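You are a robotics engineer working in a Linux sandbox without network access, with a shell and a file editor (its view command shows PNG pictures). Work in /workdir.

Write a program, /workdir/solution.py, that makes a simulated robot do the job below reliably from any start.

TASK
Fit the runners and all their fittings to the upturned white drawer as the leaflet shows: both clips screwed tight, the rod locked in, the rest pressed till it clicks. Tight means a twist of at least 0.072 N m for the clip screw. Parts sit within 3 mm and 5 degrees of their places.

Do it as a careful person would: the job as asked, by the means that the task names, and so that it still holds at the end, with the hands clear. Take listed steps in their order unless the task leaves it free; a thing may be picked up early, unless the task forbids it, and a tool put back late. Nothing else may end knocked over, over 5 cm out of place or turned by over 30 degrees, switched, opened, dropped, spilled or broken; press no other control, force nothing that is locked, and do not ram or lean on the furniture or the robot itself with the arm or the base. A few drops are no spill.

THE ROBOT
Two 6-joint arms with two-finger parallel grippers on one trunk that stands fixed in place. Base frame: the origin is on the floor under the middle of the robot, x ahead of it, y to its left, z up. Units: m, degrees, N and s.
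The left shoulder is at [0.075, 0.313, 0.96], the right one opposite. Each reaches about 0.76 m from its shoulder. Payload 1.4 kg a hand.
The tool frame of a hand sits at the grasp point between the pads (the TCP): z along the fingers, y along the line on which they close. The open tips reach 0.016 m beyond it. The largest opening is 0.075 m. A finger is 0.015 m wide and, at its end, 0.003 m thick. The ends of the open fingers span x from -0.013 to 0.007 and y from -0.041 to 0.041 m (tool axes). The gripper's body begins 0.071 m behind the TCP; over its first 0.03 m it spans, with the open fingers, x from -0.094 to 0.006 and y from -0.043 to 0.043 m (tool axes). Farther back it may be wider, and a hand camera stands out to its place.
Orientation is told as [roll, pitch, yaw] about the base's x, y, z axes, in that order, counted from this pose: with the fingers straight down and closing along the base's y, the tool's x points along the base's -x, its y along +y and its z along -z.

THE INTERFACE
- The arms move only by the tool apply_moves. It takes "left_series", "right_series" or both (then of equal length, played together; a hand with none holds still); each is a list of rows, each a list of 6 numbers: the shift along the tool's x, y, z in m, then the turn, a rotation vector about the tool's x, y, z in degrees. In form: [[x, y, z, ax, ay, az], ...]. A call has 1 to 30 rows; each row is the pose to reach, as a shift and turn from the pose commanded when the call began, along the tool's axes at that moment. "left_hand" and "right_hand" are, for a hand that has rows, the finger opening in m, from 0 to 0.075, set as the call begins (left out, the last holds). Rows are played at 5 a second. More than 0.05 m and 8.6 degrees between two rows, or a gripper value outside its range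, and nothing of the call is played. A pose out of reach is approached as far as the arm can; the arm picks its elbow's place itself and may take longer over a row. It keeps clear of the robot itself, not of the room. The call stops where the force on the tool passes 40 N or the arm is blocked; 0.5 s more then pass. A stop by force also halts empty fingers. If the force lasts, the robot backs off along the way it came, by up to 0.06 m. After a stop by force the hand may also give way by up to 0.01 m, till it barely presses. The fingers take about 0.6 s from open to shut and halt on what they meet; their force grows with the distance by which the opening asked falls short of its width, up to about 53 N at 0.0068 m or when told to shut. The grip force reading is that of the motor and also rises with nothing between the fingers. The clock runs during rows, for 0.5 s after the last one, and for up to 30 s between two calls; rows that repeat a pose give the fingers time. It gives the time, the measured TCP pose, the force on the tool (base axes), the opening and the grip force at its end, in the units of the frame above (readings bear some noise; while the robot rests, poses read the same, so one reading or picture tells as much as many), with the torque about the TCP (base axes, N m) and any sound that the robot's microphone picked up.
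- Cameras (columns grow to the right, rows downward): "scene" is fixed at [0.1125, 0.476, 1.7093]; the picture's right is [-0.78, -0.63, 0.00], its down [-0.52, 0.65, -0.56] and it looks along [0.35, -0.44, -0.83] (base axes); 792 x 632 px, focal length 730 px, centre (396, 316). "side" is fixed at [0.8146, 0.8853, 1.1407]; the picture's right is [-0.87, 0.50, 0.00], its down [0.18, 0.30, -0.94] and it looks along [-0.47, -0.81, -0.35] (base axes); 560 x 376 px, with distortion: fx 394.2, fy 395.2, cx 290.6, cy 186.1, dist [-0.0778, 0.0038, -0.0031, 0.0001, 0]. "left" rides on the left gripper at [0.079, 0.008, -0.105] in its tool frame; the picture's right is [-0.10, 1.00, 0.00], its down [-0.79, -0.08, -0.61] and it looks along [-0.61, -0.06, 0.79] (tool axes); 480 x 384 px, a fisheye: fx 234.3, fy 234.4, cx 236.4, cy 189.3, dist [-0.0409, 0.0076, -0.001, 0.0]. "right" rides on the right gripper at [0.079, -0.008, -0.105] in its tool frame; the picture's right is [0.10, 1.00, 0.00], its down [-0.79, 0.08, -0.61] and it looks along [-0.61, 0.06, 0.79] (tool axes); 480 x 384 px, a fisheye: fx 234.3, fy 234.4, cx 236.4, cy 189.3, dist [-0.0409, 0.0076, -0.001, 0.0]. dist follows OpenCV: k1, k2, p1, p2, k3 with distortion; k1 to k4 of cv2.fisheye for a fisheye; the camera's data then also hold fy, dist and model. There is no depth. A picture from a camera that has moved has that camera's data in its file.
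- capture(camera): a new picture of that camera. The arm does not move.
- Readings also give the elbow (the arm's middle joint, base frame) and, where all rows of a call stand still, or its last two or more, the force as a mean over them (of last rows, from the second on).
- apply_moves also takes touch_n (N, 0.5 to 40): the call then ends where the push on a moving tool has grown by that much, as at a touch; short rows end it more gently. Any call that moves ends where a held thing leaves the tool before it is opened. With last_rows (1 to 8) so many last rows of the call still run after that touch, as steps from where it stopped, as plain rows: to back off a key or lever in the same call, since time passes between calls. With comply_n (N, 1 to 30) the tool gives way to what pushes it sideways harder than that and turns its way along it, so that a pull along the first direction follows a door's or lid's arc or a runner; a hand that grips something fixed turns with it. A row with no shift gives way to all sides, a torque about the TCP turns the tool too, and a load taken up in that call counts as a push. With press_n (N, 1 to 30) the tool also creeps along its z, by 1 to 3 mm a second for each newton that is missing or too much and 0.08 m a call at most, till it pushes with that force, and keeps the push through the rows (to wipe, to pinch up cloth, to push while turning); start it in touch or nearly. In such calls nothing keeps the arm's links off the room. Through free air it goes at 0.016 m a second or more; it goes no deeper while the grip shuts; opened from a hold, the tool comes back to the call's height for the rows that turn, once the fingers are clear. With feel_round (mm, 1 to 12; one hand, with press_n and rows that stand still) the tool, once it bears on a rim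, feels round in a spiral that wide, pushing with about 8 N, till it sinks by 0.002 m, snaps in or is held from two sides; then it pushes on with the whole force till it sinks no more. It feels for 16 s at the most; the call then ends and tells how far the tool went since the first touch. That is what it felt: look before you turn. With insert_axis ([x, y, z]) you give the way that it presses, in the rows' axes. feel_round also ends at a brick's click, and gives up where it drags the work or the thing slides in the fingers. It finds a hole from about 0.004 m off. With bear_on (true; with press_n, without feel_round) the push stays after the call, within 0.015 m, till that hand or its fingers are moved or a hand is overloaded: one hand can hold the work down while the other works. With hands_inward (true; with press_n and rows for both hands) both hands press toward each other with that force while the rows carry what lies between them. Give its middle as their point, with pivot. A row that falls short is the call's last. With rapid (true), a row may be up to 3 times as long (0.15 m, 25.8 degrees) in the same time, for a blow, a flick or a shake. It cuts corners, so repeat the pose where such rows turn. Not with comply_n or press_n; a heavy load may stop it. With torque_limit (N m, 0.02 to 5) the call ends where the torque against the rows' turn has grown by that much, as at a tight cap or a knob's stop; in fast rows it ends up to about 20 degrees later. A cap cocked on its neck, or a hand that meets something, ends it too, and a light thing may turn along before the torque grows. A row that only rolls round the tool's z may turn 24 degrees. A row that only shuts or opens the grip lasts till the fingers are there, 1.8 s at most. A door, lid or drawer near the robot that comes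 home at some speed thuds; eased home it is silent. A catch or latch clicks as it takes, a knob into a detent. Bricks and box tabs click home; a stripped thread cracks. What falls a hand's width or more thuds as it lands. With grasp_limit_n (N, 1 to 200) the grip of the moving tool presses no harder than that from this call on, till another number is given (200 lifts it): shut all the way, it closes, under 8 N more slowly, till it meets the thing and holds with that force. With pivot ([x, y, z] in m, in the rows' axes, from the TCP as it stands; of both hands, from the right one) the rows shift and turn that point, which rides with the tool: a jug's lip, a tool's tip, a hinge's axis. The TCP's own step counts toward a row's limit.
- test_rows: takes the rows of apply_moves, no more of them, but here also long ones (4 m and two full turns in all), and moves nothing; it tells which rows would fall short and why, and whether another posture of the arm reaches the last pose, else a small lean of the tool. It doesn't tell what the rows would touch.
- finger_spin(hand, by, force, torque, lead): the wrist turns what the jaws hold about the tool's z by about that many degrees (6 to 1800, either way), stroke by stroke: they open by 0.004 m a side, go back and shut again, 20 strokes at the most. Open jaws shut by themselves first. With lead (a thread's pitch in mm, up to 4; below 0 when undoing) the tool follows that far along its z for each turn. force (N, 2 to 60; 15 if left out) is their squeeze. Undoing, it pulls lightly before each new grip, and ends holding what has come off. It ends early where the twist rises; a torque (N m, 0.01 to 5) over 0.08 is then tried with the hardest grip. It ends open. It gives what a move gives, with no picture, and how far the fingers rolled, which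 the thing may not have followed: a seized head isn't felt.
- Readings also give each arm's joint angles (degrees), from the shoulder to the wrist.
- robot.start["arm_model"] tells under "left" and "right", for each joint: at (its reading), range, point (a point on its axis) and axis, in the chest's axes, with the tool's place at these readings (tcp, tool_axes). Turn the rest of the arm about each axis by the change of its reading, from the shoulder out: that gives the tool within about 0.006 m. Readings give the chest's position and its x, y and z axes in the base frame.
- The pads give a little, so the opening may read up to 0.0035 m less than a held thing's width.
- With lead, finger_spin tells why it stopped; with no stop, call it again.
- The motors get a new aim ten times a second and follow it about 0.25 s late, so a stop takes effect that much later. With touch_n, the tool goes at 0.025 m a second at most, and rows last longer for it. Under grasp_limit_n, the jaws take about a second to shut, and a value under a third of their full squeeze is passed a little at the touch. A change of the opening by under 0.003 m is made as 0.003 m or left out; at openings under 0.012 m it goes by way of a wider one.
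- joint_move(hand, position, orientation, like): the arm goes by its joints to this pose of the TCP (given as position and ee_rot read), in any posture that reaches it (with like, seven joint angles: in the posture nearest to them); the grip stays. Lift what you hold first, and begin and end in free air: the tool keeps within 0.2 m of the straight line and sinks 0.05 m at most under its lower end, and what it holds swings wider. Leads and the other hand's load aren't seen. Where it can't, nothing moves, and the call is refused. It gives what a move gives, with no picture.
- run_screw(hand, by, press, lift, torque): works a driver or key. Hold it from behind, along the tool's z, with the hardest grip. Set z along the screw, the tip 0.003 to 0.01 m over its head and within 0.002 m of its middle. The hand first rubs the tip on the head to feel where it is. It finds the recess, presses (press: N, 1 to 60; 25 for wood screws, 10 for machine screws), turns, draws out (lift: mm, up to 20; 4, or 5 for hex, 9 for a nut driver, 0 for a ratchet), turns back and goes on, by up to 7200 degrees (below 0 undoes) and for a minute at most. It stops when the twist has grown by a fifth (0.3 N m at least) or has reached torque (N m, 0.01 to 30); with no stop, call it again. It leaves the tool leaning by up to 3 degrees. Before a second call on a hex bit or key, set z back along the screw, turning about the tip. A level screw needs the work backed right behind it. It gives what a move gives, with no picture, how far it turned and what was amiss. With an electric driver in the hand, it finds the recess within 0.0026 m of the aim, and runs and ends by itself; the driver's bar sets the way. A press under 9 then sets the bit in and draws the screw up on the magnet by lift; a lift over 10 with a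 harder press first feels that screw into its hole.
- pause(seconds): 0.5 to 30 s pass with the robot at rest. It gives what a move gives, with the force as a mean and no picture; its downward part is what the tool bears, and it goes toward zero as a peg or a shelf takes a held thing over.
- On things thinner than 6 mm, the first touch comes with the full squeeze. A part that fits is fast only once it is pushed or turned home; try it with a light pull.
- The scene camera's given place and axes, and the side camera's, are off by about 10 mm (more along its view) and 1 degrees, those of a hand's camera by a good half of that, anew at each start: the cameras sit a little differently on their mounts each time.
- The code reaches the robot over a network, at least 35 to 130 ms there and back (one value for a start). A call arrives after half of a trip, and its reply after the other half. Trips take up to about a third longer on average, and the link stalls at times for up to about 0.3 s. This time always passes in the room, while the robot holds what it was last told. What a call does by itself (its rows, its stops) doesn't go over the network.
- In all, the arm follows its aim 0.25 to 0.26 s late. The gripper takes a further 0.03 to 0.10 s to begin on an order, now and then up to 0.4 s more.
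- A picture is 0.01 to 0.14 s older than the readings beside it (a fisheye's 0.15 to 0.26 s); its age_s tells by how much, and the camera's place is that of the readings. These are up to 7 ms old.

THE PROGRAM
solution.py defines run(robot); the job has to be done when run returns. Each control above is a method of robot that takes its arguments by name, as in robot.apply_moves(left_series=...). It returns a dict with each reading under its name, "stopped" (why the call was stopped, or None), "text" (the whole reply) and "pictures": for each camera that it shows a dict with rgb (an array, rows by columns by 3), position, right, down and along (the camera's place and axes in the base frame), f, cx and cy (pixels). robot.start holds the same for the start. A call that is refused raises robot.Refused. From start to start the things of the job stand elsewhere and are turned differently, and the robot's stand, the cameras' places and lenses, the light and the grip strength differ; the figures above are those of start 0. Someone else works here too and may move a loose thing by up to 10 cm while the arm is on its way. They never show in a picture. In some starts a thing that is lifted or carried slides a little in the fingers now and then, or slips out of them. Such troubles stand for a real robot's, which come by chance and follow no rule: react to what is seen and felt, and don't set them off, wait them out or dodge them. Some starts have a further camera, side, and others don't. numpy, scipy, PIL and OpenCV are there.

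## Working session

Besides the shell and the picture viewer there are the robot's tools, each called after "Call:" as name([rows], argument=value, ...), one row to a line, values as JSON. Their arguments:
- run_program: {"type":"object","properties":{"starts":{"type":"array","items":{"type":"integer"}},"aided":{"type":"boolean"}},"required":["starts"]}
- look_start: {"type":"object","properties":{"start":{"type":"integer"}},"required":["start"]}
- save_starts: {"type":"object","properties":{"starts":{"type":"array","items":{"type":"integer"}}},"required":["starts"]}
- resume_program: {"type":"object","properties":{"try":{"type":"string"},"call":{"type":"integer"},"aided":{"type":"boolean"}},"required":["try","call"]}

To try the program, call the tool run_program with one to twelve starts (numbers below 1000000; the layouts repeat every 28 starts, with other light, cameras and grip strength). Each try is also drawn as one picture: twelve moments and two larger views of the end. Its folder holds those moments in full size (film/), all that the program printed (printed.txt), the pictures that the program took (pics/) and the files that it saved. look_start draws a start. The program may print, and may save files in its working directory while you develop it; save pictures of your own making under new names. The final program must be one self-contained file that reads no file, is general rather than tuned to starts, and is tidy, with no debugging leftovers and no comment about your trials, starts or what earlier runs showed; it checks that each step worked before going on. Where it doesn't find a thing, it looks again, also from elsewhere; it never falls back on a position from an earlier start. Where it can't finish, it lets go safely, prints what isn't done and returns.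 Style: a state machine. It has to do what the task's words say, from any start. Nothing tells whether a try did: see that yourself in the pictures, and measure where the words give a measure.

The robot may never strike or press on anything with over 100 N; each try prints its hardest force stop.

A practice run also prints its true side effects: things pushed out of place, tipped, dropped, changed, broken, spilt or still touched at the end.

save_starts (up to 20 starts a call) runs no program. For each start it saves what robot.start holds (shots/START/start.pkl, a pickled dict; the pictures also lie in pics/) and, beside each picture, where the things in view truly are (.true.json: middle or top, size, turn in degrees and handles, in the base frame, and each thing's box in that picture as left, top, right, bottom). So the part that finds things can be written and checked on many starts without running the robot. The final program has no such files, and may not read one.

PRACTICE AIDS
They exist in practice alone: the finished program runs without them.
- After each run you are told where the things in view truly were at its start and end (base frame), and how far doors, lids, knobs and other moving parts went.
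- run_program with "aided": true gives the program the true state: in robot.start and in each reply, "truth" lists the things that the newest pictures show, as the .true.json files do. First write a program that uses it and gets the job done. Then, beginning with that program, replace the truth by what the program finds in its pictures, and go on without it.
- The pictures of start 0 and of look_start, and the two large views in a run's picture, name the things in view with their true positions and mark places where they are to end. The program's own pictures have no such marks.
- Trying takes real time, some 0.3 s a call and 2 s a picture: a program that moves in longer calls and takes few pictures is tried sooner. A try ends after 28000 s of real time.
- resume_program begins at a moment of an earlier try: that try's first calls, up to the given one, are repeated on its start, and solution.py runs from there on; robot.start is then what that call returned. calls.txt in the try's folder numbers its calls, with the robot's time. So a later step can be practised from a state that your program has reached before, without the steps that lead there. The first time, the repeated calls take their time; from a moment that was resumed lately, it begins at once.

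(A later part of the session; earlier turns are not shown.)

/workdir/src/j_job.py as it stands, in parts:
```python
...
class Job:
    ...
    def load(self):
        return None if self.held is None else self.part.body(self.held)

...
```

```bash
cd /workdir && sed -n 84,92p runs/036_start511/log.txt | cut -c1-200; sed -n 135,185p runs/036_start511/log.txt | cut -c1-160 | grep -v "view\|cover"; cat src/g_space.py; python - <<'E'
import pickle,numpy as np
f=open('runs/036_start511/views.pk','rb')
try:
    while 1:
        d=pickle.load(f)
        if 28<=d['n']<=56: print(d['n'],d['hand'],d['part'],np.degrees(d['q']).round(0))
except EOFError: pass
E
```

```text
  154 push 17 [-0.8 -0.2 -1.1 -0.3 0.3 0.1] [1.4 0.4 14.8] (snap) [0.0 0.0 -10.0] TRUE([5.0 -114.0 101.0] -90 0)
  161   view 33 #88 0.68 [0.6 -1.1 -0.3 0.0 -0.0 -0.1]
  161 check 0.54 [0.1 0.2 -0.1 0.0 0.1 -0.0] (snap) TRUE([5.0 -114.0 101.0] -90 0)
  161 == left runner slot 0 #88 [0.0 212.0 33.8] tilt 0
  161 take L 0.2/1.3 w26 o40 lean20c cz0.0 tip [2.3 0.0 17.5] c [0.0 1.0 0.0] 
  161 go 1 0
  165 go 1 0
  168   view 34 #91 0.61 [-0.5 0.1 -0.7 -0.0 -0.0 -0.1]
  168 cover 9783 9758
  302 held 0.66 0.66 206 [0.7 0.1 -0.5 -0.3 2.8 -0.2] tilt 22/22 ERR[0.2 0.6 0.2]
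  314 laid [-29.1 225.4 38.0] TRUE([-29.0 224.0 38.0] -89 22)
  314 go 4 0
  319 go 1 0
  322 sighting ((left runner 0.76)) 0.12 tilt 20/22 ERR[0.7 0.7 -0.9]
  322 == left runner loose 3 #171 [-28.3 224.7 37.1] tilt 20
  322 take L 0.5/1.6 w26 o40 lean28c cz0.3 tip [-23.4 0.0 17.5] c [0.0 1.0 0.0] 
  322 go 4 0
  327 hover 0.66 1 [-0.3 0.2 0.4 1.1 0.2 0.1] tilt 21/22 ERR[0.4 0.6 -0.6]
  348 reach 6 [9.3 -7.1 6.3] [3.6 -3.7 2.0] [0.6 1.2 1.7 0.0 0.3 0.9]
  361 anchor [0.7 -0.5 -9.9 -7.3 -1.5 -0.5] 8.975
  369 anchor [-1.1 1.0 -3.4 0.6 -0.9 -1.2] 1.878
  369 == left runner lost 4 #191 [-28.6 224.6 37.4] tilt 21
  369 go 5 0
  374 go 1 0
  375 go 1 0
  378 sighting ((left runner 0.8)) 0.16 tilt 21/22 ERR[0.5 0.6 -0.8]
  378 spot [-45.4 223.5 25.0] -1.1 left runner
  378 == left runner loose 5 #197 [-28.5 224.6 37.2] tilt 21
  378 take L 4.5/5.6 w26 o40 lean28c cz0.4 tip [-23.4 0.0 17.5] c [0.0 1.0 0.0] 
  378 go 5 0
  385 hover 0.64 0.98 [-0.3 0.1 0.2 0.7 0.3 0.0] tilt 21/22 ERR[0.3 0.5 -0.6]
  393 reach 1 [-1.0 0.8 0.9] [-1.0 -0.1 0.8] [0.5 1.0 1.9 0.4 0.1 0.6]
  394 shut 0.0252 0.026 56.5
  394 held 0.57 0.57 242 [-0.1 -0.1 0.0 -0.1 -0.1 0.1] tilt 21/22 ERR[0.3 -0.2 -0.5]
  397 leave (-1 lean20c cz-0.0 [5.0 114.0 85.0] tilt 0)
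  397 go 3 0
  400 held 0.58 0.58 248 [-0.0 0.1 0.0 -0.1 0.0 0.2] tilt 1/1 ERR[1.2 -0.3 2.2]
  404 held 0.55 0.55 250 [-0.5 0.1 -0.3 -0.3 -1.1 -0.0] tilt 0/0 ERR[1.7 -0.8 2.5]
  409 dab [0.0 0.0 0.0] [-1.1 0.6 5.8 -0.1 -0.0 0.0] TRUE([3.0 114.0 107.0] -90 0)
  414 dab [0.6 -0.2 0.0] [0.2 -1.7 5.5 -0.5 -0.1 -0.1] TRUE([4.0 112.0 107.0] -90 1)
  414 held 0.59 0.59 234 [-0.1 0.0 -0.1 -0.1 0.1 -0.0] tilt 1/1 ERR[0.5 0.3 -0.6]
  422 dab [0.7 0.4 0.0] [-1.0 -0.2 1.3 0.1 0.2 0.2] TRUE([4.0 114.0 102.0] -90 0)
  425 push 16.82 [-2.9 1.6 -3.0 -0.2 0.6 0.2] [4.5 -2.9 15.5] () [0.0 -0.0 -10.0] TRUE([4.0 114.0 102.0] -90 1)
   #218 t=428 apply_moves {'heard': 'snap'}
  428 push 20.22 [-3.9 0.2 -5.8 -0.1 0.9 0.0] [5.3 -3.5 17.4] (snap) [0.0 -0.0 -10.0] TRUE([4.0 114.0 101.0] -90 0)
   #220 t=432 apply_moves {'left hand out of reach, approached as far as the arm can': "row 1 (row 1: the arm can't take that pose from this posture; short by 0


# ---------------------------------------------------------------- free space

MARGINS = (0.5, 1.5, 2.5, 4, 6, 9, 13, 18)
HEADROOM = (0.3, 0.7, 1.0, 1.2, 4, 8, 12, 17)
BALLS, BALL_MARGINS, BALL_LEVELS = (21, 35, 47), (0, 3, 6), (0, 2, 3, len(MARGINS))
CORNER, CELLS = vec(-0.48, -0.68), (940, 1360)
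TRAVEL = 5


def hand_points():
    """Points on a hand's skin in mm, with the finger that carries each and how much extra room it wants."""
    rows = []
    profile = np.array(FINGER)[::-1]
    for z in (TIP / MM, 8, 5, 2, -1, -4, -8, -13, -18, -24, -30, -37, -45, -53, -62, -71):
        near, far, a, b, c, d = (np.interp(z, profile[:, 0], profile[:, k]) for k in range(1, 7))
        zone = int(z < -6) + int(z < -32)
        for s in np.linspace(0, 1, 2 + int((near - far) / (7, 10, 20)[zone])):
            skin = [c + s * (d - c)] + [a + s * (b - a)] * (s in (0, 1))
            rows += [[near + s * (far - near), side * y, z, side, zone] for y in skin for side in (1, -1)]
    rows += [[x, y, z, 0, 2] for x in (-94, -69, -44, -19, 6) for y in (-43, 0, 43) for z in (-71, -86, -101) if y or x in (-94, 6)]
    rows += [[-88, 0, -115, 0, 2], [10, 0, -114, 0, 3], [35, 0, -114, 0, 3], [58, 0, -114, 0, 3]]
    return np.array(sorted(rows, key=lambda row: row[4]), np.float32)


SKIN = hand_points()
TIP_SKIN = int((SKIN[:, 4] == 0).sum())


def skin_at(R, p, opening, rows=SKIN):
    points = (rows[:, :3] * MM) @ R.transpose(0, 2, 1).astype(np.float32) + p[:, None].astype(np.float32)
    return points + rows[:, 3:4] * (R[:, :, 1] * (np.asarray(opening) / 2).reshape(-1, 1)).astype(np.float32)[:, None]


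def paint_heights(heights, bodies):
    for body in bodies:
        for s in body.shape.solids:
            if s.flat:
                continue
            V = apply(body.T, s.V)
            low = np.clip(np.floor((V[:, :2].min(0) - CORNER) / MM), 0, CELLS).astype(int)
            high = np.clip(np.ceil((V[:, :2].max(0) - CORNER) / MM), 0, CELLS).astype(int)
            x, y = (CORNER[k] + (np.arange(low[k], high[k]) + 0.5) * MM for k in (0, 1))
            top, bottom = np.full((len(x), len(y)), 1.0), np.full((len(x), len(y)), -1.0)
            for n, d in zip(s.N @ body.T[:3, :3].T, s.D):
                level = -(d - n @ body.T[:3, 3] + n[0] * x[:, None] + n[1] * y) / (n[2] if abs(n[2]) > 1e-5 else 1e-5)
                top, bottom = (np.minimum(top, level), bottom) if n[2] > -1e-5 else (top, np.maximum(bottom, level))
            window = heights[low[0]:high[0], low[1]:high[1]]
            np.maximum(window, np.where(top >= bottom, top * 1e4, -1000).astype(np.int16), out=window)
    return heights


def ground_heights(table, feet):
    """The table at this pose, with the leaflets behind the board and the room's sides, in tenths of a mm."""
    u, v = np.meshgrid(*[CORNER[k] / MM + np.arange(CELLS[k], dtype=np.float32) + 0.5 for k in (0, 1)], indexing='ij')
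    x, y = (a * u + b * v + c / MM for a, b, _, c in inv(table)[:2])
    heights = np.where(x > -196, 0.0, -100.0)
    behind = x - foot_at(feet, y * MM) / MM + 4
    heights = np.where(behind > 0, np.minimum(1.74 * behind, 270), heights)
    heights[(y > 640) & (x > -196)] = 100
    heights[y < -585] = 600
    return (heights * 10).astype(np.int16)


def disk(radius):
    s = np.arange(-int(radius + 0.5), int(radius + 0.5) + 1)
    return (np.hypot(s[:, None], s) <= radius + 0.5).astype(np.uint8)


class Space:
    """Height maps of what stands on the table, grown by several margins."""

    def __init__(self, scene, without=None):
        self.table = scene.table.T
        self.heights = grown = paint_heights(scene.ground.copy(), scene.landmarks(without) + scene.surroundings(without)[1:])
        self.fine = np.empty((len(MARGINS), *CELLS), np.int16)
        reached = 0
        for k, (margin, headroom) in enumerate(zip(MARGINS, HEADROOM)):
            grown, reached = cv2.dilate(grown, disk(int(margin + 0.5) - reached)), int(margin + 0.5)
            self.fine[k] = grown + int(10 * headroom)
        small = cv2.dilate(self.heights, np.ones((4, 4), np.uint8), anchor=(0, 0))[::4, ::4]
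        self.coarse = np.array([np.max([cv2.dilate(small, disk(s * r / 4)) + int(10 * r * math.sqrt(1 - max(s - 0.2, 0) ** 2))
                                        for s in (0.3, 0.55, 0.8, 1.0)], 0) for r in BALLS])

    @staticmethod
    def cells(points, size=1):
        i, j = (np.clip(((points[..., k] - CORNER[k]) * (1000 / size)).astype(np.int32), 0, CELLS[k] // size - 1) for k in (0, 1))
        return i * (CELLS[1] // size) + j

    def height(self, points, level=None):
        return (self.heights if level is None else self.fine[level]).ravel()[self.cells(np.asarray(points))] * 1e-4

    def levels(self, points, zones, most):
        """For each set of points, how many of the margins it keeps: 0 means that it strikes something."""
        cells, z = self.cells(points) + zones * self.heights.size, points[..., 2] * 1e4
        kept, alive = np.zeros(len(points), int), np.arange(len(points))
        for level in range(most):
            at = np.minimum(cells[alive] + level * self.heights.size, cells[alive] % self.heights.size + self.fine[1:].size)
            alive = alive[(z[alive] > self.fine.ravel()[at]).all(1)]
            kept[alive] += 1
        return kept

    def clearance(self, hand, R, p, q, opening, most=4, spare=0.0):
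        """The number of margins that the hand keeps at each of these poses."""
        opening = np.broadcast_to(opening, len(p))
        centres, sizes = balls_at(hand, R, p, q), np.array([0, 1, 1, 2, 2, 2])
        over = centres[..., 2] - self.coarse.ravel()[self.cells(centres, 4) + sizes * self.coarse[0].size] * 1e-4
        kept = np.minimum(np.take(BALL_LEVELS, np.searchsorted(BALL_MARGINS, (over.min(1) - spare) / MM)), most)
        for rows in (SKIN[:TIP_SKIN], SKIN[TIP_SKIN:]):
            alive = np.flatnonzero(kept)
            for i in np.array_split(alive, 1 + len(alive) // 2000):
                kept[i] = np.minimum(kept[i], self.levels(skin_at(R[i], p[i], opening[i], rows), rows[:, 4].astype(np.int32), most))
        return kept

    def sight(self, eyes, point):
        """Whether the point can be seen from each of these places."""
        s = np.r_[np.arange(0.004, 0.04, 0.004), np.arange(0.04, 0.2, 0.01)]
        ways = (eyes - point) / np.linalg.norm(eyes - point, axis=1, keepdims=True)
        line = point + ways[:, None] * s[:, None]
        return (line[..., 2] > self.height(line)).all(1)


def stack(poses):
    poses = np.asarray(poses)
    return poses[:, :3, :3], poses[:, :3, 3]


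def route(arm, space, goal, load=None):
    """Joint angles to pass on the way to the joint angles goal, clear of everything; load is points in the tool frame."""
    hand, start, opening = arm.hand, arm.q, max(arm.opening, arm.width)

    def raised(q, height, back):
        T = forward(hand, q)
        inward = unit((shoulder(hand) - T[:3, 3]) * vec(1, 1, 0))
        return np.clip(solve(hand, shifted(T, height * EZ + back * inward)), FLOOR + 0.06, HIGH - 0.06)

    def kept(stops):
        path = np.vstack([np.linspace(a, b, 2 + int(np.abs(b - a).max() / 0.03)) for a, b in zip(stops, stops[1:])])
        R, p = arm.calibration.true_many(path)
        levels = space.clearance(hand, R, p, path, opening, TRAVEL + 1, 0.001)
        if load is not None:
            levels = np.minimum(levels, space.levels(load @ R.transpose(0, 2, 1) + p[:, None], 0, TRAVEL + 1))
        ends = [np.linalg.norm(p - p[k], axis=1) + 0.15 * np.abs(path - path[k]).max(1) for k in (0, -1)]
        wanted = np.minimum(np.minimum(levels[0] + ends[0] // 0.02, levels[-1] + ends[1] // 0.02), TRAVEL + 1)
        room = room_of(hand, path, opening)
        cramped = 3 * np.maximum(min(room[0], room[-1], 2.0) - 0.5 - room, 0).sum()
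        overboard = 0 if load is None else np.maximum(min(p[0, 0], p[-1, 0], -0.15) - 0.012 - p[:, 0], 0).sum() / 0.05
        floor = np.minimum(np.minimum(p[0, 2] + 0.3 * ends[0], p[-1, 2] + 0.3 * ends[1]) - 0.008, 0.065)
        skimming = np.maximum(floor - p[:, 2], 0).sum() / 0.03
        return float(np.sum(np.maximum(wanted - levels, 0) ** 2 * (1 + 3 * (levels < 2))) + cramped + overboard + skimming)

    plans = [[start, goal]]
    low = [forward(hand, q)[2, 3] - TABLE_HEIGHT for q in (start, goal)]
    for top in (0.06, 0.1, 0.14, 0.18, 0.22, 0.27):
        for back in (0.0, 0.05, -0.06, -0.12):
            lifts = [[raised(q, h, back * (h > 0.03)) for h in sorted({min(top - z, 0.03), top - z}) if h > 0]
                     for q, z in zip((start, goal), low)]
            plans.append([start] + lifts[0] + lifts[1][::-1] + [goal])
    for top in (0.2, 0.27):
        lifts = [raised(q, max(top - z, 0), 0) for q, z in zip((start, goal), low)]
        plans.append([start, lifts[0], arm.rest, lifts[1], goal])
    backed = [[solve(hand, forward(hand, q) @ pose(None, -0.07 * EZ))] if room_of(hand, raised(q, 0.04, 0)[None], opening)[0] < 1 else []
              for q in (start, goal)]
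    if any(backed):
        plans += [[start] + backed[0] + plan[1 + 2 * len(backed[0]):-1 - 2 * len(backed[1])] + backed[1] + [goal] for plan in plans]
    faults = []
    for plan in plans:
        faults.append(kept(plan))
        if faults[-1] == 0:
            break
    return plans[int(np.argmin(faults))][1:], min(faults)


def attitudes(leans, step):
    """Tool orientations: every lean in every direction, with every roll."""
    turns = [turn(EZ, a) @ turn(EY, -lean) @ turn(EZ, roll - a) @ DOWN for lean in leans
             for a in np.arange(0, 360, 360 / max(1, round(360 * math.sin(math.radians(lean)) / step)))
             for roll in np.arange(-180, 180, step)]
    return np.array(turns)


VIEW_ATTITUDES = attitudes((0, 15, 30, 45, 60), 20)
VIEW_RAYS = np.array([[0, -0.15, 1], [0, -0.5, 1], [0.45, -0.25, 1], [-0.45, -0.25, 1], [0, 0.1, 1]])


def viewpoint(arm, space, point, distance, others=(), steep=1.0):
    """Joint angles from which the hand's camera sees the point well, and from another side than the others did."""
    rays = VIEW_RAYS / np.linalg.norm(VIEW_RAYS, axis=1, keepdims=True)
    spots = np.vstack([apply(arm.mount, rays * distance * s) for s in (1, 1.25, 1.6, 2.1)])
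    R = np.repeat(VIEW_ATTITUDES, len(spots), 0)
    p = point - (VIEW_ATTITUDES @ spots.T).transpose(0, 2, 1).reshape(-1, 3)
    q, room = arm.calibration.joints_many(R, p)
    eyes = p + R @ arm.mount[:3, 3]
    far = np.linalg.norm(eyes - point, axis=1)
    ways = (eyes - point) / far[:, None]
    cost = 3 * np.log(far / distance) + steep * 3 * (1 - ways[:, 2]) + 0.5 * np.abs(q - arm.q).max(1) \
        + np.tile([0, 0.2, 0.3, 0.3, 0.3], len(p) // len(rays))
    for eye in others:
        cost += 4 * np.exp(-(np.degrees(np.arccos(np.clip(ways @ unit(eye - point), -1, 1))) / 32) ** 2)
    for shunned in arm.shunned:
        cost += 8 * np.exp(-((q - shunned) ** 2).sum(1) / 0.3)
    tips = p[:, 2] + TIP * R[:, 2, 2] - 0.04 * np.abs(R[:, 2, 1])
    order = np.flatnonzero((room > 4) & (tips > max(point[2] + 0.022, 0.036)))
    order = order[np.argsort(cost[order])][:1500]
    if not len(order):
        return None
    free = space.clearance(arm.hand, R[order], p[order], q[order], WIDEST, TRAVEL + 3, 0.006) > TRAVEL + 2
    hidden = sum(~space.sight(eyes[order], point + d * EZ) for d in (0.0, 0.006, 0.014))
    eye, spot = (apply(inv(arm.calibration.base), P) for P in (eyes[order], point))
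    passing = eye + (spot - eye) * np.clip((eye[:, 2:] - 0.857) / np.maximum(eye[:, 2:] - spot[2], MM), 0, 1)
    hidden = hidden + np.clip((0.195 - passing[:, 0]) / 0.005, 0, 6) * (np.abs(passing[:, 1]) < 0.47)
    total = cost[order] + hidden + 100 * ~free
    return q[order[total.argmin()]] if total.min() < 50 else None
28 left None [ -13.   68.   67.  -16.  -11. -106.]
29 right right runner [ 2. 50. 75. 36. -2. -3.]
30 right right runner [ 2. 53. 77. 32. -2. -3.]
31 right right runner [14. 52. 52. 58.  2.  8.]
32 right right runner [13. 53. 57. 52.  2.  8.]
33 right right runner [13. 51. 59. 53.  2.  8.]
34 left left runner [-19.  52.  72.  35.  -6. -18.]
35 left left runner [-18.  55.  72.  32.  -6. -18.]
36 left left runner [-28.  70.  23.  67.  -9. -28.]
37 left left runner [-28.  70.  24.  67.  -9. -28.]
38 left left runner [-27.  71.  21.  69.  -7. -27.]
39 left left runner [-27.  71.  22.  69.  -8. -27.]
40 left left runner [-27.  70.  23.  68.  -8. -27.]
41 left left runner [-27.  71.  21.  69.  -8. -27.]
42 left left runner [-25.  58.  64.  46. -26. -20.]
43 left left runner [-25.  58.  64.  46. -26. -20.]
44 left left runner [ -1.  45.  86.  40.  29. -82.]
45 left left runner [ -22.   52.   63.   63.  -15. -103.]
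46 left left runner [-29.  49.  72.  47. -26. -25.]
47 left left runner [ -0.  47.  87.  39.  28. -82.]
48 left left runner [ -0.  43.  93.  36.  29. -82.]
49 left left runner [ -23.   49.   72.   58.  -15. -104.]
50 left left runner [-29.  50.  72.  49. -27. -25.]
51 left left runner [-27.  52.  80.  37. -28. -23.]
52 left left runner [-30.  57.  44.  60. -10. -29.]
53 left left runner [-30.  56.  51.  54.  -9. -29.]
54 left left runner [-29.  56.  53.  52.  -8. -29.]
55 left left runner [-29.  49.  60.  47.  -8. -29.]
56 right None [-26.  35. 118.  -7. -18. -25.]
```

```bash
cd /workdir && cat src/h_grasp.py; grep -n -A22 "def room_of" src/a_base.py; grep -n "LOW\b\|HIGH\b\|FORE_BEND\|SPRING" src/a_base.py | head
```

```text
# ---------------------------------------------------------------- ways to hold a part

GRIP_POINT = vec(1, 0, 7) * MM
TAKING_GAPS = ((7, 7, 0.0), (4.5, 4.5, 0.4), (2.7, 2.7, 1.3), (1.2, 6, 2.2), (6, 1.2, 2.2))
LEAVING_GAPS = ((3.5, 3.5, 0.0), (1.7, 1.7, 0.8))
TIGHTNESS = vec(np.inf, 4.0, 1.8, 0.7, 0.0)
REGRASP = 5.0
SEAT, ANY_REST = -1, -2
TIPS = (0, 24, 51, 12)
SLANTS = attitudes(range(0, 66, 5), 10)
STAGES = [(-0.09, 0.3), (-0.11, 0.23), (-0.03, 0.23), (0.0, 0.31), (-0.03, 0.02), (0.07, 0.25), (-0.1, 0.34), (0.04, 0.03),
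          (-0.04, 0.495), (0.04, 0.5), (-0.1, 0.52), (-0.01, 0.545)]


def pad_lines():
    """Places on and round a pad in mm: x, z, how far the pad recedes there, and 1 on its rim, 2 inside, 0 beside it."""
    profile, rows = np.array(FINGER)[::-1], []
    for z in (12.7, 10.6, 8.6, 6.6, 4.5, 2, -1, -5, -11, -19, -30, -44, -60):
        near, far, recess = (np.interp(z, profile[:, 0], profile[:, k]) for k in (1, 2, 3))
        for x in np.linspace(far + 0.3, near - 0.3, 2 + int((near - far) / (2.6 if z > -3 else 9))):
            rows.append([x, z, recess, 0 if z > 11 else 1 + (-3 < z < 9 and far + 1.5 < x < near - 1.5)])
        rows += [[x, z, recess, 0] for x in (far - 2, near + 2)]
    return np.array(rows, np.float32)


PAD = pad_lines()


def extents(solids, points, axis):
    """Where lines through the points, along an axis of the solids' frame, first enter and last leave them."""
    low, high = np.full(len(points), np.inf), np.full(len(points), -np.inf)
    for s in solids:
        across = np.delete(np.arange(3), axis)
        at = np.flatnonzero(((points >= s.V.min(0)) & (points <= s.V.max(0)))[:, across].all(1))
        slope = np.where(np.abs(s.N[:, axis]) < 1e-6, 1e-6, s.N[:, axis])
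        t = -(points[at][:, across] @ s.N[:, across].T + s.D) / slope
        enter, leave = t[:, slope < 0].max(1), t[:, slope > 0].min(1)
        at, enter, leave = at[enter < leave], enter[enter < leave], leave[enter < leave]
        low[at], high[at] = np.minimum(low[at], enter), np.maximum(high[at], leave)
    return low, high


class Grips:
    """Tool poses in a part's frame that hold it, with the width held, the width to pass over, a cost,
    and a number that grips of one attitude at about one place share."""

    def __init__(self, R, p, width, span, cost, family):
        self.R, self.p, self.width, self.span, self.cost, self.family = R, p, width, span, cost, family

    def __len__(self):
        return len(self.p)

    @staticmethod
    def single(held, width):
        G = inv(held)
        return Grips(G[None, :3, :3], G[None, :3, 3], vec(width), vec(width), vec(0), np.zeros(1, int))

    @staticmethod
    def of(part):
        solids = [s for s in part.shape.solids if not s.flat]
        main = np.vstack([s.V for s in solids[:3 if part.kind.name == 'bearing' else 1]])
        low, high = np.maximum(main.min(0), -0.078), np.minimum(main.max(0), 0.078)
        if part.kind.name == 'damper':
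            solids = solids[:-1]
        elif part.kind.name == 'screw':
            low[2] = -0.006
        steps = [np.linspace(a + MM, b - MM, 7 if b - a > 0.012 else 5) for a, b in zip(low, high)]
        along = None if part.axis is None else int(part.axis.argmax())
        found = []
        for axis in range(3) if along is None else (1, along):
            u, v = np.delete(np.arange(3), axis)
            spots = np.array([a * np.eye(3)[u] + b * np.eye(3)[v] for a in steps[u] for b in steps[v]])
            for sign in (1, -1)[:1 if axis == 1 and len(part.twins) > 1 else 2]:
                for swing in range(0, 1 if axis == along else 360, 5 if part.kind.name == 'screw' else 10):
                    y = sign * np.eye(3)[axis]
                    z = turn(y, swing) @ np.eye(3)[u]
                    found.append(Grips._tried(part, solids, np.c_[np.cross(y, z), y, z], spots, axis, len(found)))
        return Grips(*map(np.concatenate, zip(*found)))

    @staticmethod
    def _tried(part, solids, R, spots, axis, attitude):
        p = spots - R @ GRIP_POINT
        lines = p[:, None] + (PAD[:, :2] * MM) @ R[:, ::2].T
        low, high = (e.reshape(len(p), -1) for e in extents(solids, lines.reshape(-1, 3), axis))
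        low, high, on, inner = low + PAD[:, 2] * MM, high - PAD[:, 2] * MM, PAD[:, 3] > 0, PAD[:, 3] > 1
        bottom, top = np.minimum(low[:, on].min(1), 1), np.maximum(high[:, on].max(1), -1)
        both = (low < bottom[:, None] + 0.4 * MM) & (high > top[:, None] - 0.4 * MM)
        middle, count = (top + bottom) / 2, (both & inner).sum(1)
        span = 2 * np.maximum(high.max(1) - middle, middle - low.min(1))
        p[:, axis] += middle
        palm = (part.shape.points[::4] - p[:, None]) @ R
        clear = ~((palm[..., 2] < -0.06) & (palm[..., 0] > -0.1) & (palm[..., 0] < 0.11)).any(1)
        keep = np.flatnonzero((count > 1) & (span < WIDEST - 0.004) & (top - bottom > 0.003) & clear)
        touch = both[keep] & on
        centre = touch @ PAD[:, :2] / touch.sum(1, keepdims=True)
        spread = np.sqrt((touch * ((PAD[:, :2] - centre[:, None]) ** 2).sum(2)).sum(1) / touch.sum(1))
        depth = TIP / MM - np.where(touch, PAD[:, 1], 99).min(1)
        lever = np.linalg.norm(np.delete(spots[keep] - part.balance, axis, 1), axis=1) / (0.6 * part.shape.radius + 0.004)
        cost = 2.5 / spread + 8 / depth ** 2 + 1.5 * (np.abs(centre[:, 0] - 1) / 6) ** 3 + 0.6 * lever ** 2 - 0.7
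        family = 8 * attitude + np.fix(spots[keep, 0] / 0.0255).astype(int)
        return np.repeat(R[None], len(keep), 0), p[keep], (top - bottom)[keep], span[keep], cost, family


def ways_up(arm, R, p, sliding):
    """The way up from each tool pose; with sliding, one that keeps the pads sliding along the part.
    A hand that is down at the table, with the trunk over it, leaves backward."""
    under = (p[:, 2] + TIP * R[:, 2, 2] < 0.016) & (apply(inv(arm.calibration.base), p)[:, 0] < 0.2) & (R[:, 2, 0] > 0.3)
    ways = np.where(under[:, None], -R[:, :, 2] * vec(1, 1, 0.5), EZ - sliding * R[:, 2, 1:2] * R[:, :, 1])
    return ways / np.linalg.norm(ways, axis=1, keepdims=True)


def rate(arm, space, R, p, width, span, gaps, rise=0.0):
    """The cost of standing at each tool pose with the fingers round a part, and the number of the best gaps."""
    cost, choice = np.full(len(p), np.inf), np.zeros(len(p), int)
    at = np.flatnonzero(R[:, 2, 2] < -0.25)
    if len(at):
        q, room = arm.calibration.joints_many(R[at], p[at], span[at] + 0.012)
        at, q, room = at[room > 2], q[room > 2], room[room > 2]
    if len(at) and rise:
        room = np.minimum(room, arm.calibration.joints_many(R[at], p[at] + rise * ways_up(arm, R[at], p[at], 0), span[at] + 0.012)[1])
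        at, q, room = at[room > 2], q[room > 2], room[room > 2]
    if not len(at):
        return cost, choice
    shut = space.clearance(arm.hand, R[at], p[at], q, width[at])
    for k, (a, b, price) in enumerate(gaps):
        i = np.flatnonzero((cost[at] > price + TIGHTNESS[shut]) & (span[at] + (a + b) * MM < WIDEST))
        if len(i):
            j = at[i]
            level = space.clearance(arm.hand, R[j], p[j] + R[j, :, 1] * (a - b) * MM / 2, q[i], span[j] + (a + b) * MM)
            total = price + TIGHTNESS[np.minimum(level, shut[i])]
            choice[j[total < cost[j]]] = k
            cost[j] = np.minimum(cost[j], total)
    wrist = apply(inv(arm.calibration.base), p[at] + R[at] @ WRIST)
    under = (wrist[:, 0] < 0.165) & (wrist[:, 2] < 0.795)
    cost[at] += np.maximum(6 / room - 0.4, 0) + 1.5 * R[at, 2, 1] ** 2 + under * np.where(np.abs(wrist[:, 1]) < 0.46, 10, 3)
    return cost, choice


def likeness(R, poses):
    """About 1 for each of the poses in which the tool is turned much as in R."""
    return sum(np.exp((np.sum(R * T[:3, :3], (1, 2)) - 3) / 0.15) for T in poses)


def pinches(points, middle, radius, R):
    """Places at which the tool, turned by R, pinches a body of these points: turns, places, widths, spans and costs."""
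    up = unit(EZ - R[2, 1] * R[:, 1])
    across = np.cross(R[:, 1], up)
    sides = np.linspace(*np.clip(np.percentile((points - middle) @ across, (15, 85)), -0.06, 0.06), 5)
    p = np.array([middle + s * across + h * up for s in sides for h in (-0.007, -0.0045, -0.002, 0, 0.002)]) - R @ GRIP_POINT
    x, y, z = ((points @ R)[None] - (p @ R)[:, None]).astype(np.float32).transpose(2, 0, 1)
    depth = TIP - z
    inside = np.minimum(np.minimum(depth, 0.0068 - x), 0.75 * (x + 0.003 + 0.9 * depth))
    (low, high), (first, last), (inner, outer) = ((np.where(m, y, 1).min(1), np.where(m, y, -1).max(1))
                                                  for m in (inside > 0, inside > -0.002, (inside > 0) & (depth > 0.003)))
    keep = (outer - inner > 0.004) & (high - low < 0.06)
    ends = [(inside > 0) & (np.abs(y - end[:, None]) < 0.0008) for end in (low, high)]
    a, b = (np.c_[(x * m).sum(1), (z * m).sum(1)] / np.maximum(m.sum(1), 1)[:, None] for m in ends)
    width, centre = np.maximum(high - low, MM), (high + low) / 2
    lever = np.linalg.norm(((middle - p) @ R)[:, ::2] - (a + b) / 2, axis=1) / (0.6 * radius + 0.004)
    slant = np.linalg.norm(a - b, axis=1) / width
    cost = 3 * slant ** 2 + ((width - outer + inner) / 0.002) ** 2 + 1.5 * lever ** 2
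    keep &= cost < 6
    span = 2 * np.maximum(last - centre, centre - first)
    return np.repeat(R[None], keep.sum(), 0), (p + np.outer(centre, R[:, 1]))[keep], width[keep], span[keep], cost[keep]


def placed(grips, R, p):
    """The grips' tool poses for a part at each of these poses, and the number of the grip in each."""
    return (R[:, None] @ grips.R).reshape(-1, 3, 3), (grips.p @ R.transpose(0, 2, 1) + p[:, None]).reshape(-1, 3), \
        np.tile(np.arange(len(grips)), len(R))


def turned(R, p, turns, pivots):
    return turns @ R, pivots + (turns @ (p - pivots)[..., None])[..., 0]


class Plan:
    """Chooses grips that bring a part home, by way of laying it down and taking it anew where one grip won't do."""

    def __init__(self, arm, part, space, owner=None):
        """With owner, the plan of the hand on the part's side, that hand goes on from where this one lays the part down."""
        if part.grips is None:
            part.grips = Grips.of(part)
        self.arm, self.part, self.space, self.grips, self.owner = arm, part, space, part.grips, owner
        self.onward = np.mean([self.at_seat(self.grips, lift).min(0) for lift in (0, -0.0006)], 0)
        self.stretch = norm((apply(inv(arm.calibration.base), part.seat[:3, 3]) - shoulder(arm.hand))[:2])
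        self.stages = self.values = None

    def at_seat(self, grips, lift):
        """The cost of bringing the part home with each grip, for each of its turns that look the same."""
        part = self.part
        at = part.seat[:3, 3] + (part.kind.stands + lift) * EZ
        R, p, g = placed(grips, part.seat[:3, :3] @ part.twins, np.tile(at, (len(part.twins), 1)))
        cost = rate(self.arm, self.space, R, p, grips.width[g], grips.span[g], LEAVING_GAPS, part.kind.depth + 0.006)[0]
        at = np.flatnonzero(np.isfinite(cost))
        if len(at):
            pegs = ((part.pegs - grips.p[g[at]])[:, None] @ grips.R[g[at]])[:, 0]
            hand, q = self.arm.hand, self.arm.calibration.joints_many(R[at], p[at])[0]
            pushing = loaded(hand, q, pegs, -part.kind.push * EZ)
            ahead = np.linalg.norm(forward_many(hand, pushing)[1] - forward_many(hand, q)[1], axis=1)
            cost[at] += np.clip(5 - room_of(hand, pushing, grips.width[g[at]]), 0, 30) + np.clip((ahead - 0.15) / 0.02, 0, 2.5)
            cost[at] += 2.5 * likeness(R[at], part.balked)
        overhang = np.linalg.norm((R @ (WRIST - GRIP_POINT))[:, :2], axis=1)
        aside = np.linalg.norm((grips.p + grips.R @ GRIP_POINT - part.pegs)[g, :2], axis=1) / (0.012 + 0.1 * part.shape.radius)
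        return (cost + 3 * (1 + R[:, 2, 2]) + 5 * overhang + 0.6 * np.minimum(aside, 1.5) ** 2).reshape(len(part.twins), -1)

    def _stances(self, grips, down, tip):
        """Tool poses for the part lying on the plane z = 0, or held up to tip degrees short of that, from where it falls
        into place; their costs, grips and turns."""
        part = self.part
        turns, corners = facing(down) @ part.twins, (part.hull - part.balance).T.astype(np.float32)
        R, p, g = placed(grips, turns, -turns @ part.balance)
        twin = np.repeat(np.arange(len(turns)), len(grips))
        keep = R[:, 2, 2] < -math.cos(math.radians(75 + tip))
        keep &= (np.abs(R[:, 2, 1]) < 0.3) | (part.axis is None or len(grips) == 1)
        R, p, g, twin = R[keep], p[keep], g[keep], twin[keep]
        lean = np.cross(R[:, :, 2], -EZ) + 1e-9
        if part.long:
            lean = turns[twin, :, 0] * np.copysign(1, (lean * turns[twin, :, 0]).sum(1, keepdims=True))
        axes, tilts = lean / np.linalg.norm(lean, axis=1, keepdims=True), np.radians(np.arange(0, tip + 10, 3))
        up = (np.cos(tilts)[:, None, None] * EZ + np.sin(tilts)[:, None, None] * np.cross(EZ, axes))[:, :, None] @ turns[twin]
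        tall = -(up[:, :, 0].astype(np.float32) @ corners).min(2)
        steps = np.maximum((np.diff(tall, axis=0) > 0).cumprod(0).sum(0) - 3, 0)
        R, p = turned(R, p, Rotation.from_rotvec(axes * tilts[steps, None]).as_matrix() if len(R) else R, 0 * p)
        p[:, 2] += 0.0015 * (tip > 0) + tall[steps, np.arange(len(p))]
        sides = SKIN[:, 3] * R[:, 2, 1:2] * (grips.span[g, None] / 2 + 0.003)
        heights = (R[:, 2] @ SKIN[:, :3].T * MM + p[:, 2:] + sides) / MM
        level = sum((heights > np.take(HEADROOM, k + SKIN[:, 4].astype(int))).all(1) for k in range(4))
        cost = TIGHTNESS[level] + 0.5 * (tip > 0) + 0.15 * steps + np.maximum(steps - 8, 0)
        keep = (level > 0) & (R[:, 2, 2] < -0.25)
        return R[keep], p[keep], cost[keep], g[keep], twin[keep]

    def _on_stages(self, grips, rest, gaps, tip):
        """For each stage of this rest and each grip: the cost of standing there, and the tool poses that were judged."""
        stages = [s for s in self.stages if s[0] == rest]
        costs = np.full((len(stages), len(grips)), np.inf)
        if not stages:
            return costs, []
        R, p, flat, g, twin = self._stances(grips, self.part.rests[rest][0], tip)
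        if not len(p):
            return costs, []
        order = np.argsort(flat + 0.3 * grips.cost[g])
        _, first, member = np.unique((twin * 10000 + grips.family[g])[order], return_index=True, return_inverse=True)
        first, member = order[first], member[np.argsort(order)]
        frames = np.array([s[1] for s in stages])
        Rs, ps, _ = placed(Grips(R[first], p[first], *[None] * 4), frames[:, :3, :3], frames[:, :3, 3])
        each = np.tile(g[first], len(stages))
        cost = rate(self.arm, self.space, Rs, ps, grips.width[each], grips.span[each], gaps, 0.02)[0].reshape(len(stages), -1)
        cost = cost[:, member] + flat - np.minimum(flat[first][member], np.minimum(cost[:, member], 4))
        cost += 8 * (tip > 0 and self.part.rests[rest][1] < 20)
< truncated lines 253-275 >
...en(self.stages) > before
        self.stages.sort(key=lambda s: s[0])

    def widen(self):
        """Works out what it costs to get home from each stage, and with each grip by way of a stage."""
        if self.stages is not None:
            return
        if self.owner:
            self.owner.widen()
            self.stages, self.values = self.owner.stages, self.owner.values
        else:
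            self._find_stages()
            self.values = np.zeros(0)
        if not self.stages:
            return
        rests = range(len(self.part.rests))
        tips = TIPS[:2 + self.part.long]
        lay = np.min([np.vstack([self._on_stages(self.grips, rest, LEAVING_GAPS[:1], tip)[0] for rest in rests]) for tip in tips], 0)
        if self.owner:
            self.onward = np.minimum(self.onward, (lay + self.values[:, None]).min(0))
            return
        take = np.vstack([self._on_stages(self.grips, rest, TAKING_GAPS[1:2], 0)[0] for rest in rests]) + self.grips.cost
        risk = np.array([REGRASP + 25 / self.part.rests[s[0]][1] + 4 * self.part.spills.count(s[0]) for s in self.stages])
        for _ in range(4):
            self.values = (take + self.onward).min(1) + risk
            self.onward = np.minimum(self.onward, (lay + self.values[:, None]).min(0))

    def _as_it_lies(self):
        """What it costs to get home from a stage on which the part lies as it does now."""
        rest = self.part.nearest_rest()
        return min([value for value, stage in zip(self.values, self.stages) if stage[0] == rest] + [80])

    def _best(self, R, p, width, span, cost, failed):
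        """Of these tool poses round the part: the number, the open hand's pose, the opening and the cost of the best, or None."""
        if not len(p):
            return None
        more, choice = rate(self.arm, self.space, R, p, width, span, TAKING_GAPS, 0.02)
        cost = cost + more + 1 + R[:, 2, 2] + 4 * likeness(R, failed)
        for i in np.argsort(cost)[:min(np.isfinite(cost).sum(), 60)]:
            a, b, _ = TAKING_GAPS[choice[i]]
            tool, opening = pose(R[i], p[i] + R[i, :, 1] * (a - b) * MM / 2), span[i] + (a + b) * MM
            if self.open_above(tool, opening):
                return i, tool, opening, cost[i]
        return None

    def _gripping(self, failed):
        """The best of the grips that hold the part squarely."""
        part, grips, twins = self.part, self.grips, self.part.twins
        R, p, g = placed(grips, part.T[:3, :3] @ twins, np.tile(part.T[:3, 3], (len(twins), 1)))
        at = np.flatnonzero((R[:, 2, 2] < -0.3) & np.isfinite(self.onward[g]))
        g = g[at]
        found = self._best(R[at], p[at], grips.width[g], grips.span[g], grips.cost[g] + self.onward[g], failed)
        if found is None:
            return None
        i, tool, opening, cost = found
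        lying = part.T @ pose(twins[at[i] // len(grips)])
        held = inv(pose(grips.R[g[i]], grips.p[g[i]]))
        return Take(self, tool, opening, grips.width[g[i]], held, lying, cost - self.onward[g[i]], cost, False)

    def _snatching(self, failed):
        """The best way to pinch the part anyhow, only to carry it to where it can be gripped squarely."""
        part, R = self.part, SLANTS[np.abs(SLANTS[:, 2, 1]) < 0.5]
        points = apply(part.T, part.shape.points[::1 + len(part.shape.points) // 350]).astype(np.float32)
        middle = apply(part.T, part.balance)
        nearest = points[np.linalg.norm(points - self.arm.calibration.base[:3, 3] - shoulder(self.arm.hand), axis=1).argmin()]
        R = R[self.arm.calibration.joints_many(R, (middle + nearest) / 2 - R @ GRIP_POINT, 0.03)[1] > 1]
        R = R[np.argsort(2 * R[:, 2, 1] ** 2 + R[:, 2, 2] + np.random.default_rng(len(failed)).uniform(0, 1.5, len(R)))[:900]]
        found = [pinches(points, middle, part.shape.radius, attitude) for attitude in R]
        if not found:
            return None
        R, p, width, span, cost = map(np.concatenate, zip(*found))
        found = self._best(R, p, width, span, cost + 2.5, failed)
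        if found is None:
            return None
        i, tool, opening, cost = found
        return Take(self, tool, opening, width[i], inv(pose(R[i], p[i])) @ part.T, part.T, cost, cost + self._as_it_lies() + 1.5, True)

    def open_above(self, T, opening):
        p = T[:3, 3] + np.outer((0.004, 0.01, 0.018, 0.026), ways_up(self.arm, *stack([T]), 1)[0])
        R = np.repeat(T[None, :3, :3], len(p), 0)
        q, room = self.arm.calibration.joints_many(R, p, opening)
        return room.min() > 0.5 and self.space.clearance(self.arm.hand, R, p, q, opening, 1).all()

    def take(self, failed=()):
        """The best way to take the part from where it lies, or None; failed lists tool poses that didn't work."""
        best = self._gripping(failed)
        if best is None or best.cost > REGRASP + 3:
            self.widen()
            best = self._gripping(failed)
        if self.part.state == 'loose' and (best is None or best.cost > REGRASP + 3 and best.strain > 2.5):
            best = cheapest([best, self._snatching(failed)])
        return best

    def leave(self, held, width, home=True):
        """Where the held part is to go: its pose, and the number of the rest that it is to lie on, or SEAT, or ANY_REST."""
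        grip, part = Grips.single(held, width), self.part
        direct = np.min([self.at_seat(grip, lift)[:, 0] + lift / 0.001 for lift in (0, 0.0015)], 0) + (0 if home else np.inf)
        options = [(direct.min() - 2, part.seat @ pose(part.twins[direct.argmin()]), SEAT)]
        if direct.min() > REGRASP + 3:
            self.widen()
            for rest in range(len(part.rests)):
                values = np.minimum(self.values[[s[0] == rest for s in self.stages]], 90)
                for tip in TIPS:
                    costs, tools = self._on_stages(grip, rest, LEAVING_GAPS, tip)
                    options += [(cost + value, tool @ held, rest) for cost, value, tool in zip(costs[:, 0], values, tools)]
        best = min(options, key=lambda option: option[0])
        return best[1:] if np.isfinite(best[0]) else (self._anyhow(held, width), ANY_REST)

    def _anyhow(self, held, width):
        """The pose in which the part comes nearest to a stage, however it then falls."""
        turns, corners = SLANTS[SLANTS[:, 2, 2] < -0.7][::3], apply(held, self.part.hull)
        lowest = (turns[:, 2] @ corners.T).min(1)
        bottom = np.minimum(lowest, skin_at(turns, 0 * turns[:, 0], width + 0.007)[..., 2].min(1) - 0.0015)
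        offsets = -(turns @ corners.mean(0)) * vec(1, 1, 0) - np.outer(bottom, EZ)
        places = [place * vec(1, 1, 0) for place in self._places(self.arm.side)]
        p = np.vstack([offsets + place + self.space.height(place, 7) * EZ - HEADROOM[7] * MM * EZ for place in places])
        R, widths = np.tile(turns, (len(places), 1, 1)), np.full(len(p), width)
        cost = np.minimum(rate(self.arm, self.space, R, p, widths, widths, LEAVING_GAPS, 0.02)[0], 50)
        drop = p[:, 2] + np.tile(lowest, len(places)) - np.repeat([self.space.height(place) for place in places], len(turns))
        best = np.argmin(cost + drop / 0.002 + R[:, 2, 2])
        return pose(R[best], p[best]) @ held


class Take:
    """A planned grip: the tool's pose and opening, the width held, the part's pose in the hand and where it lies,
    the cost of the grip alone (strain) and with all that follows, and whether it is a mere pinch."""

    def __init__(self, plan, tool, opening, width, held, lying, strain, cost, rough):
        self.plan, self.tool, self.opening, self.width, self.held = plan, tool, opening, width, held
        self.lying, self.strain, self.cost, self.rough = lying, strain, cost, rough


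def cheapest(takes):
    return min(filter(None, takes), key=lambda take: take.cost, default=None)


# ---------------------------------------------------------------- bringing a part into reach

HOOK_ATTITUDES = attitudes(range(30, 76, 5), 8)
HANDLES = {'left': ((-60, 60), 0.022, 0.02), 'right': ((-80, -50, -20, 10, 35, 60, 85), 0.0185, 0.046)}
DRAG_LIFT = 11


def slide(hand, distance):
    """The board's motion when this hand's end goes so far away from the robot and the other end stays."""
    return nudge(np.r_[0, 0, 0, 0, 0, -SIGN[hand] * distance / (HANDLE_Y + 0.43)], -0.43 * SIGN[hand] * EY)


def handle(arm, space, distance):
    """The tool's pose on the rod's cradle or on the driver's rails for dragging the board so far, or None.
    The hand leans the way that it pulls, as its wrist is weak across."""
    places, depth, width = HANDLES[arm.hand]
    way, best = np.sign(distance), (np.inf, None)
    for lean in range(5, 46, 5):
        R = np.repeat([turn(EY, way * lean) @ DOWN], len(places), 0)
        lowest = skin_at(R[:1], np.zeros((1, 3)), 0.0, SKIN[:TIP_SKIN])[..., 2].min()
        p = np.array([[x * MM - R[0, 0] @ GRIP_POINT, HANDLE_Y * arm.side, depth - lowest] for x in places])
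        q, room = arm.calibration.joints_many(R, p)
        for shift in (0, distance):
            moved, reaching = arm.calibration.joints_many(R, p + shift * EX)
            pulling = loaded(arm.hand, moved, GRIP_POINT, DRAG_LIFT * EZ + 12 * way * EX)
            room = np.minimum(room, np.minimum(reaching, room_of(arm.hand, pulling) + 2))
        level = space.clearance(arm.hand, R, p + MM * EZ, q, width + 0.012)
        cost = abs(lean - 32 + 8 * way) / 8 + TIGHTNESS[level] + np.where(room > 0.5, np.clip(7 - room, 0, None), np.inf)
        if cost.min() < best[0]:
            best = cost.min(), pose(R[0], p[cost.argmin()])
    return best[1]


def drawing(arm, place):
    """The level way from a place toward the shoulder, the attitudes that point against it, and the shut fingers' skin and
    its lowest point in each."""
    way = unit((apply(arm.calibration.base, shoulder(arm.hand)) - place) * vec(1, 1, 0))
    R = HOOK_ATTITUDES[HOOK_ATTITUDES[:, :, 2] @ way < -0.4]
    skin = skin_at(R, 0 * R[:, 0], 0.0, SKIN[SKIN[:, 4] < 2])
    return way, R, skin, skin[np.arange(len(R)), skin[..., 2].argmin(1)]


def stroke(arm, space, start, way, length):
    """The tool poses from start along the way, as far as they are free; and what it costs that they end early."""
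    p = start[:3, 3] + np.outer(np.arange(0, length + 0.01, 0.005), way)
    R = np.repeat(start[None, :3, :3], len(p), 0)
    q, room = arm.calibration.joints_many(R, p, 0.0)
    count = np.cumprod((room > 0.5) & (space.clearance(arm.hand, R, p, q, 0.0, 2) > 1)).sum()
    return [pose(R[0], place) for place in p[:count]], 4 * (1 - count / len(p)) if count > 3 else np.inf


def hook(arm, part, space, crowded, length):
    """Tool poses that draw the part toward the shoulder, with the shut fingertips behind it; crowded is the space with the part."""
    middle = apply(part.T, part.balance) * vec(1, 1, 0)
    way, R, skin, tips = drawing(arm, middle)
    top = min(crowded.height(middle + np.outer(np.arange(-0.01, 0.01, MM), way)).max(), apply(part.T, part.hull)[:, 2].max())
    across, best = np.cross(EZ, way), (np.inf, [])
    for height in np.arange(0.002, max(top - 0.0045, 0.0021), 0.003):
        below = skin[..., 2] - tips[:, 2:] < max(top - height, 0.004)
        low, high = np.where(below, skin @ across, 1).min(1), np.where(below, skin @ across, -1).max(1)
        starts = middle + np.outer(height - tips[:, 2], EZ) - np.outer(tips @ way, way) - np.outer((low + high) / 2, across)
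        at = np.arange(len(R))
        for behind in np.arange(0.004, part.shape.radius + 0.05, 0.002):
            p = starts[at] - behind * way
            q, room = arm.calibration.joints_many(R[at], p, 0.0) if len(at) else (None, at)
            if not (room > 1).any():
                break
            at, p, q, room = (a[room > 1] for a in (at, p, q, room))
            free = crowded.clearance(arm.hand, R[at], p, q, 0.0, 3) > 2
            cost = 3 * (1 + R[at, 2, 2]) + 4 * (height / top) ** 2 + 6 / room - (high - low)[at] / 0.02
            for i in np.flatnonzero(free)[np.argsort(cost[free])][:5]:
                poses, more = stroke(arm, space, pose(R[at[i]], p[i]), way, length)
                best = min(best, (cost[i] + more, poses), key=lambda option: option[0])
            at = at[~free]
    return best[1]


def rub(arm, part, space, length):
    """Tool poses that draw a part which is too far off to be hooked, with the shut fingertips bearing on its top."""
    points = apply(part.T, part.shape.points)
    top = points[points[:, 2] > points[:, 2].max() - 0.0015].mean(0)
    way, R, _, tips = drawing(arm, top)
    q, room = arm.calibration.joints_many(R, top - tips, 0.0)
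    at = np.flatnonzero((room > 0.5) & (space.clearance(arm.hand, R, top - tips - 0.003 * EZ, q, 0.0, 2) > 1))
    cost, best = 3 * (1 + R[at, 2, 2]) + 6 / room[at], (np.inf, [])
    for i in np.argsort(cost)[:20]:
        poses, more = stroke(arm, space, pose(R[at[i]], top - tips[at[i]]), way, length)
        best = min(best, (cost[i] + more, poses), key=lambda option: option[0])
    return best[1]
170:def room_of(hand, q, opening=WIDEST):
171-    """Degrees to the nearest joint limit, to the stretched elbow or, roughly, to the trunk."""
172-    room = np.minimum(np.degrees(np.minimum(q - LOW, HIGH - q).min(1)), (np.degrees(q[:, 2] - FORE_BEND) - LEAST_BEND) / 2)
173-    ahead = np.sin(np.cumsum(q[:, 1:4], 1) - [0, FORE_BEND, 0]) @ [UPPER, FORE, LINK] * np.cos(q[:, 0])
174-    near = np.flatnonzero((room > -3) & (ahead < 0.3))
175-    if len(near):
176-        room[near] = np.minimum(room[near], trunk_room(hand, q[near], np.broadcast_to(opening, len(q))[near]) / (2.5 * MM))
177-    return room
178-
179-
180-def loaded(hand, q, points, force):
181-    """The commands under which the tool, held at these joint angles, pushes with a force at these points of its own."""
182-    def along(q):
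183-        R, p = forward_many(hand, q)
184-        return (p + (R @ points[..., None])[..., 0]) @ force
185-
186-    return q + np.array([along(q + 1e-4 * e) - along(q - 1e-4 * e) for e in np.eye(6)]).T / 2e-4 / SPRING
187-
188-
189-def jacobian(hand, q):
190-    T, points, axes = chain(hand, q)
191-    return np.vstack([np.cross(axes, T[:3, 3] - points).T, axes.T])
192-
83:UPPER, FORE, LINK, FORE_BEND = 0.264, 0.25226, 0.074, math.radians(13.76)
85:LOW = np.radians([-140, -88, 2, -88, -88, -118])
86:HIGH = np.radians([140, 118, 175, 88, 88, 118])
87:SPRING = vec(80, 80, 80, 10, 10, 10)
120:    p3 = p2 + FORE * along(q[1] + q[2] - FORE_BEND)
134:    a = np.cumsum(q[:, 1:4], 1) - [0, FORE_BEND, 0]
142:    a = np.cumsum(q[:, 1:4], 1) - [0, FORE_BEND, 0]
172:    room = np.minimum(np.degrees(np.minimum(q - LOW, HIGH - q).min(1)), (np.degrees(q[:, 2] - FORE_BEND) - LEAST_BEND) / 2)
173:    ahead = np.sin(np.cumsum(q[:, 1:4], 1) - [0, FORE_BEND, 0]) @ [UPPER, FORE, LINK] * np.cos(q[:, 0])
186:    return q + np.array([along(q + 1e-4 * e) - along(q - 1e-4 * e) for e in np.eye(6)]).T / 2e-4 / SPRING
```

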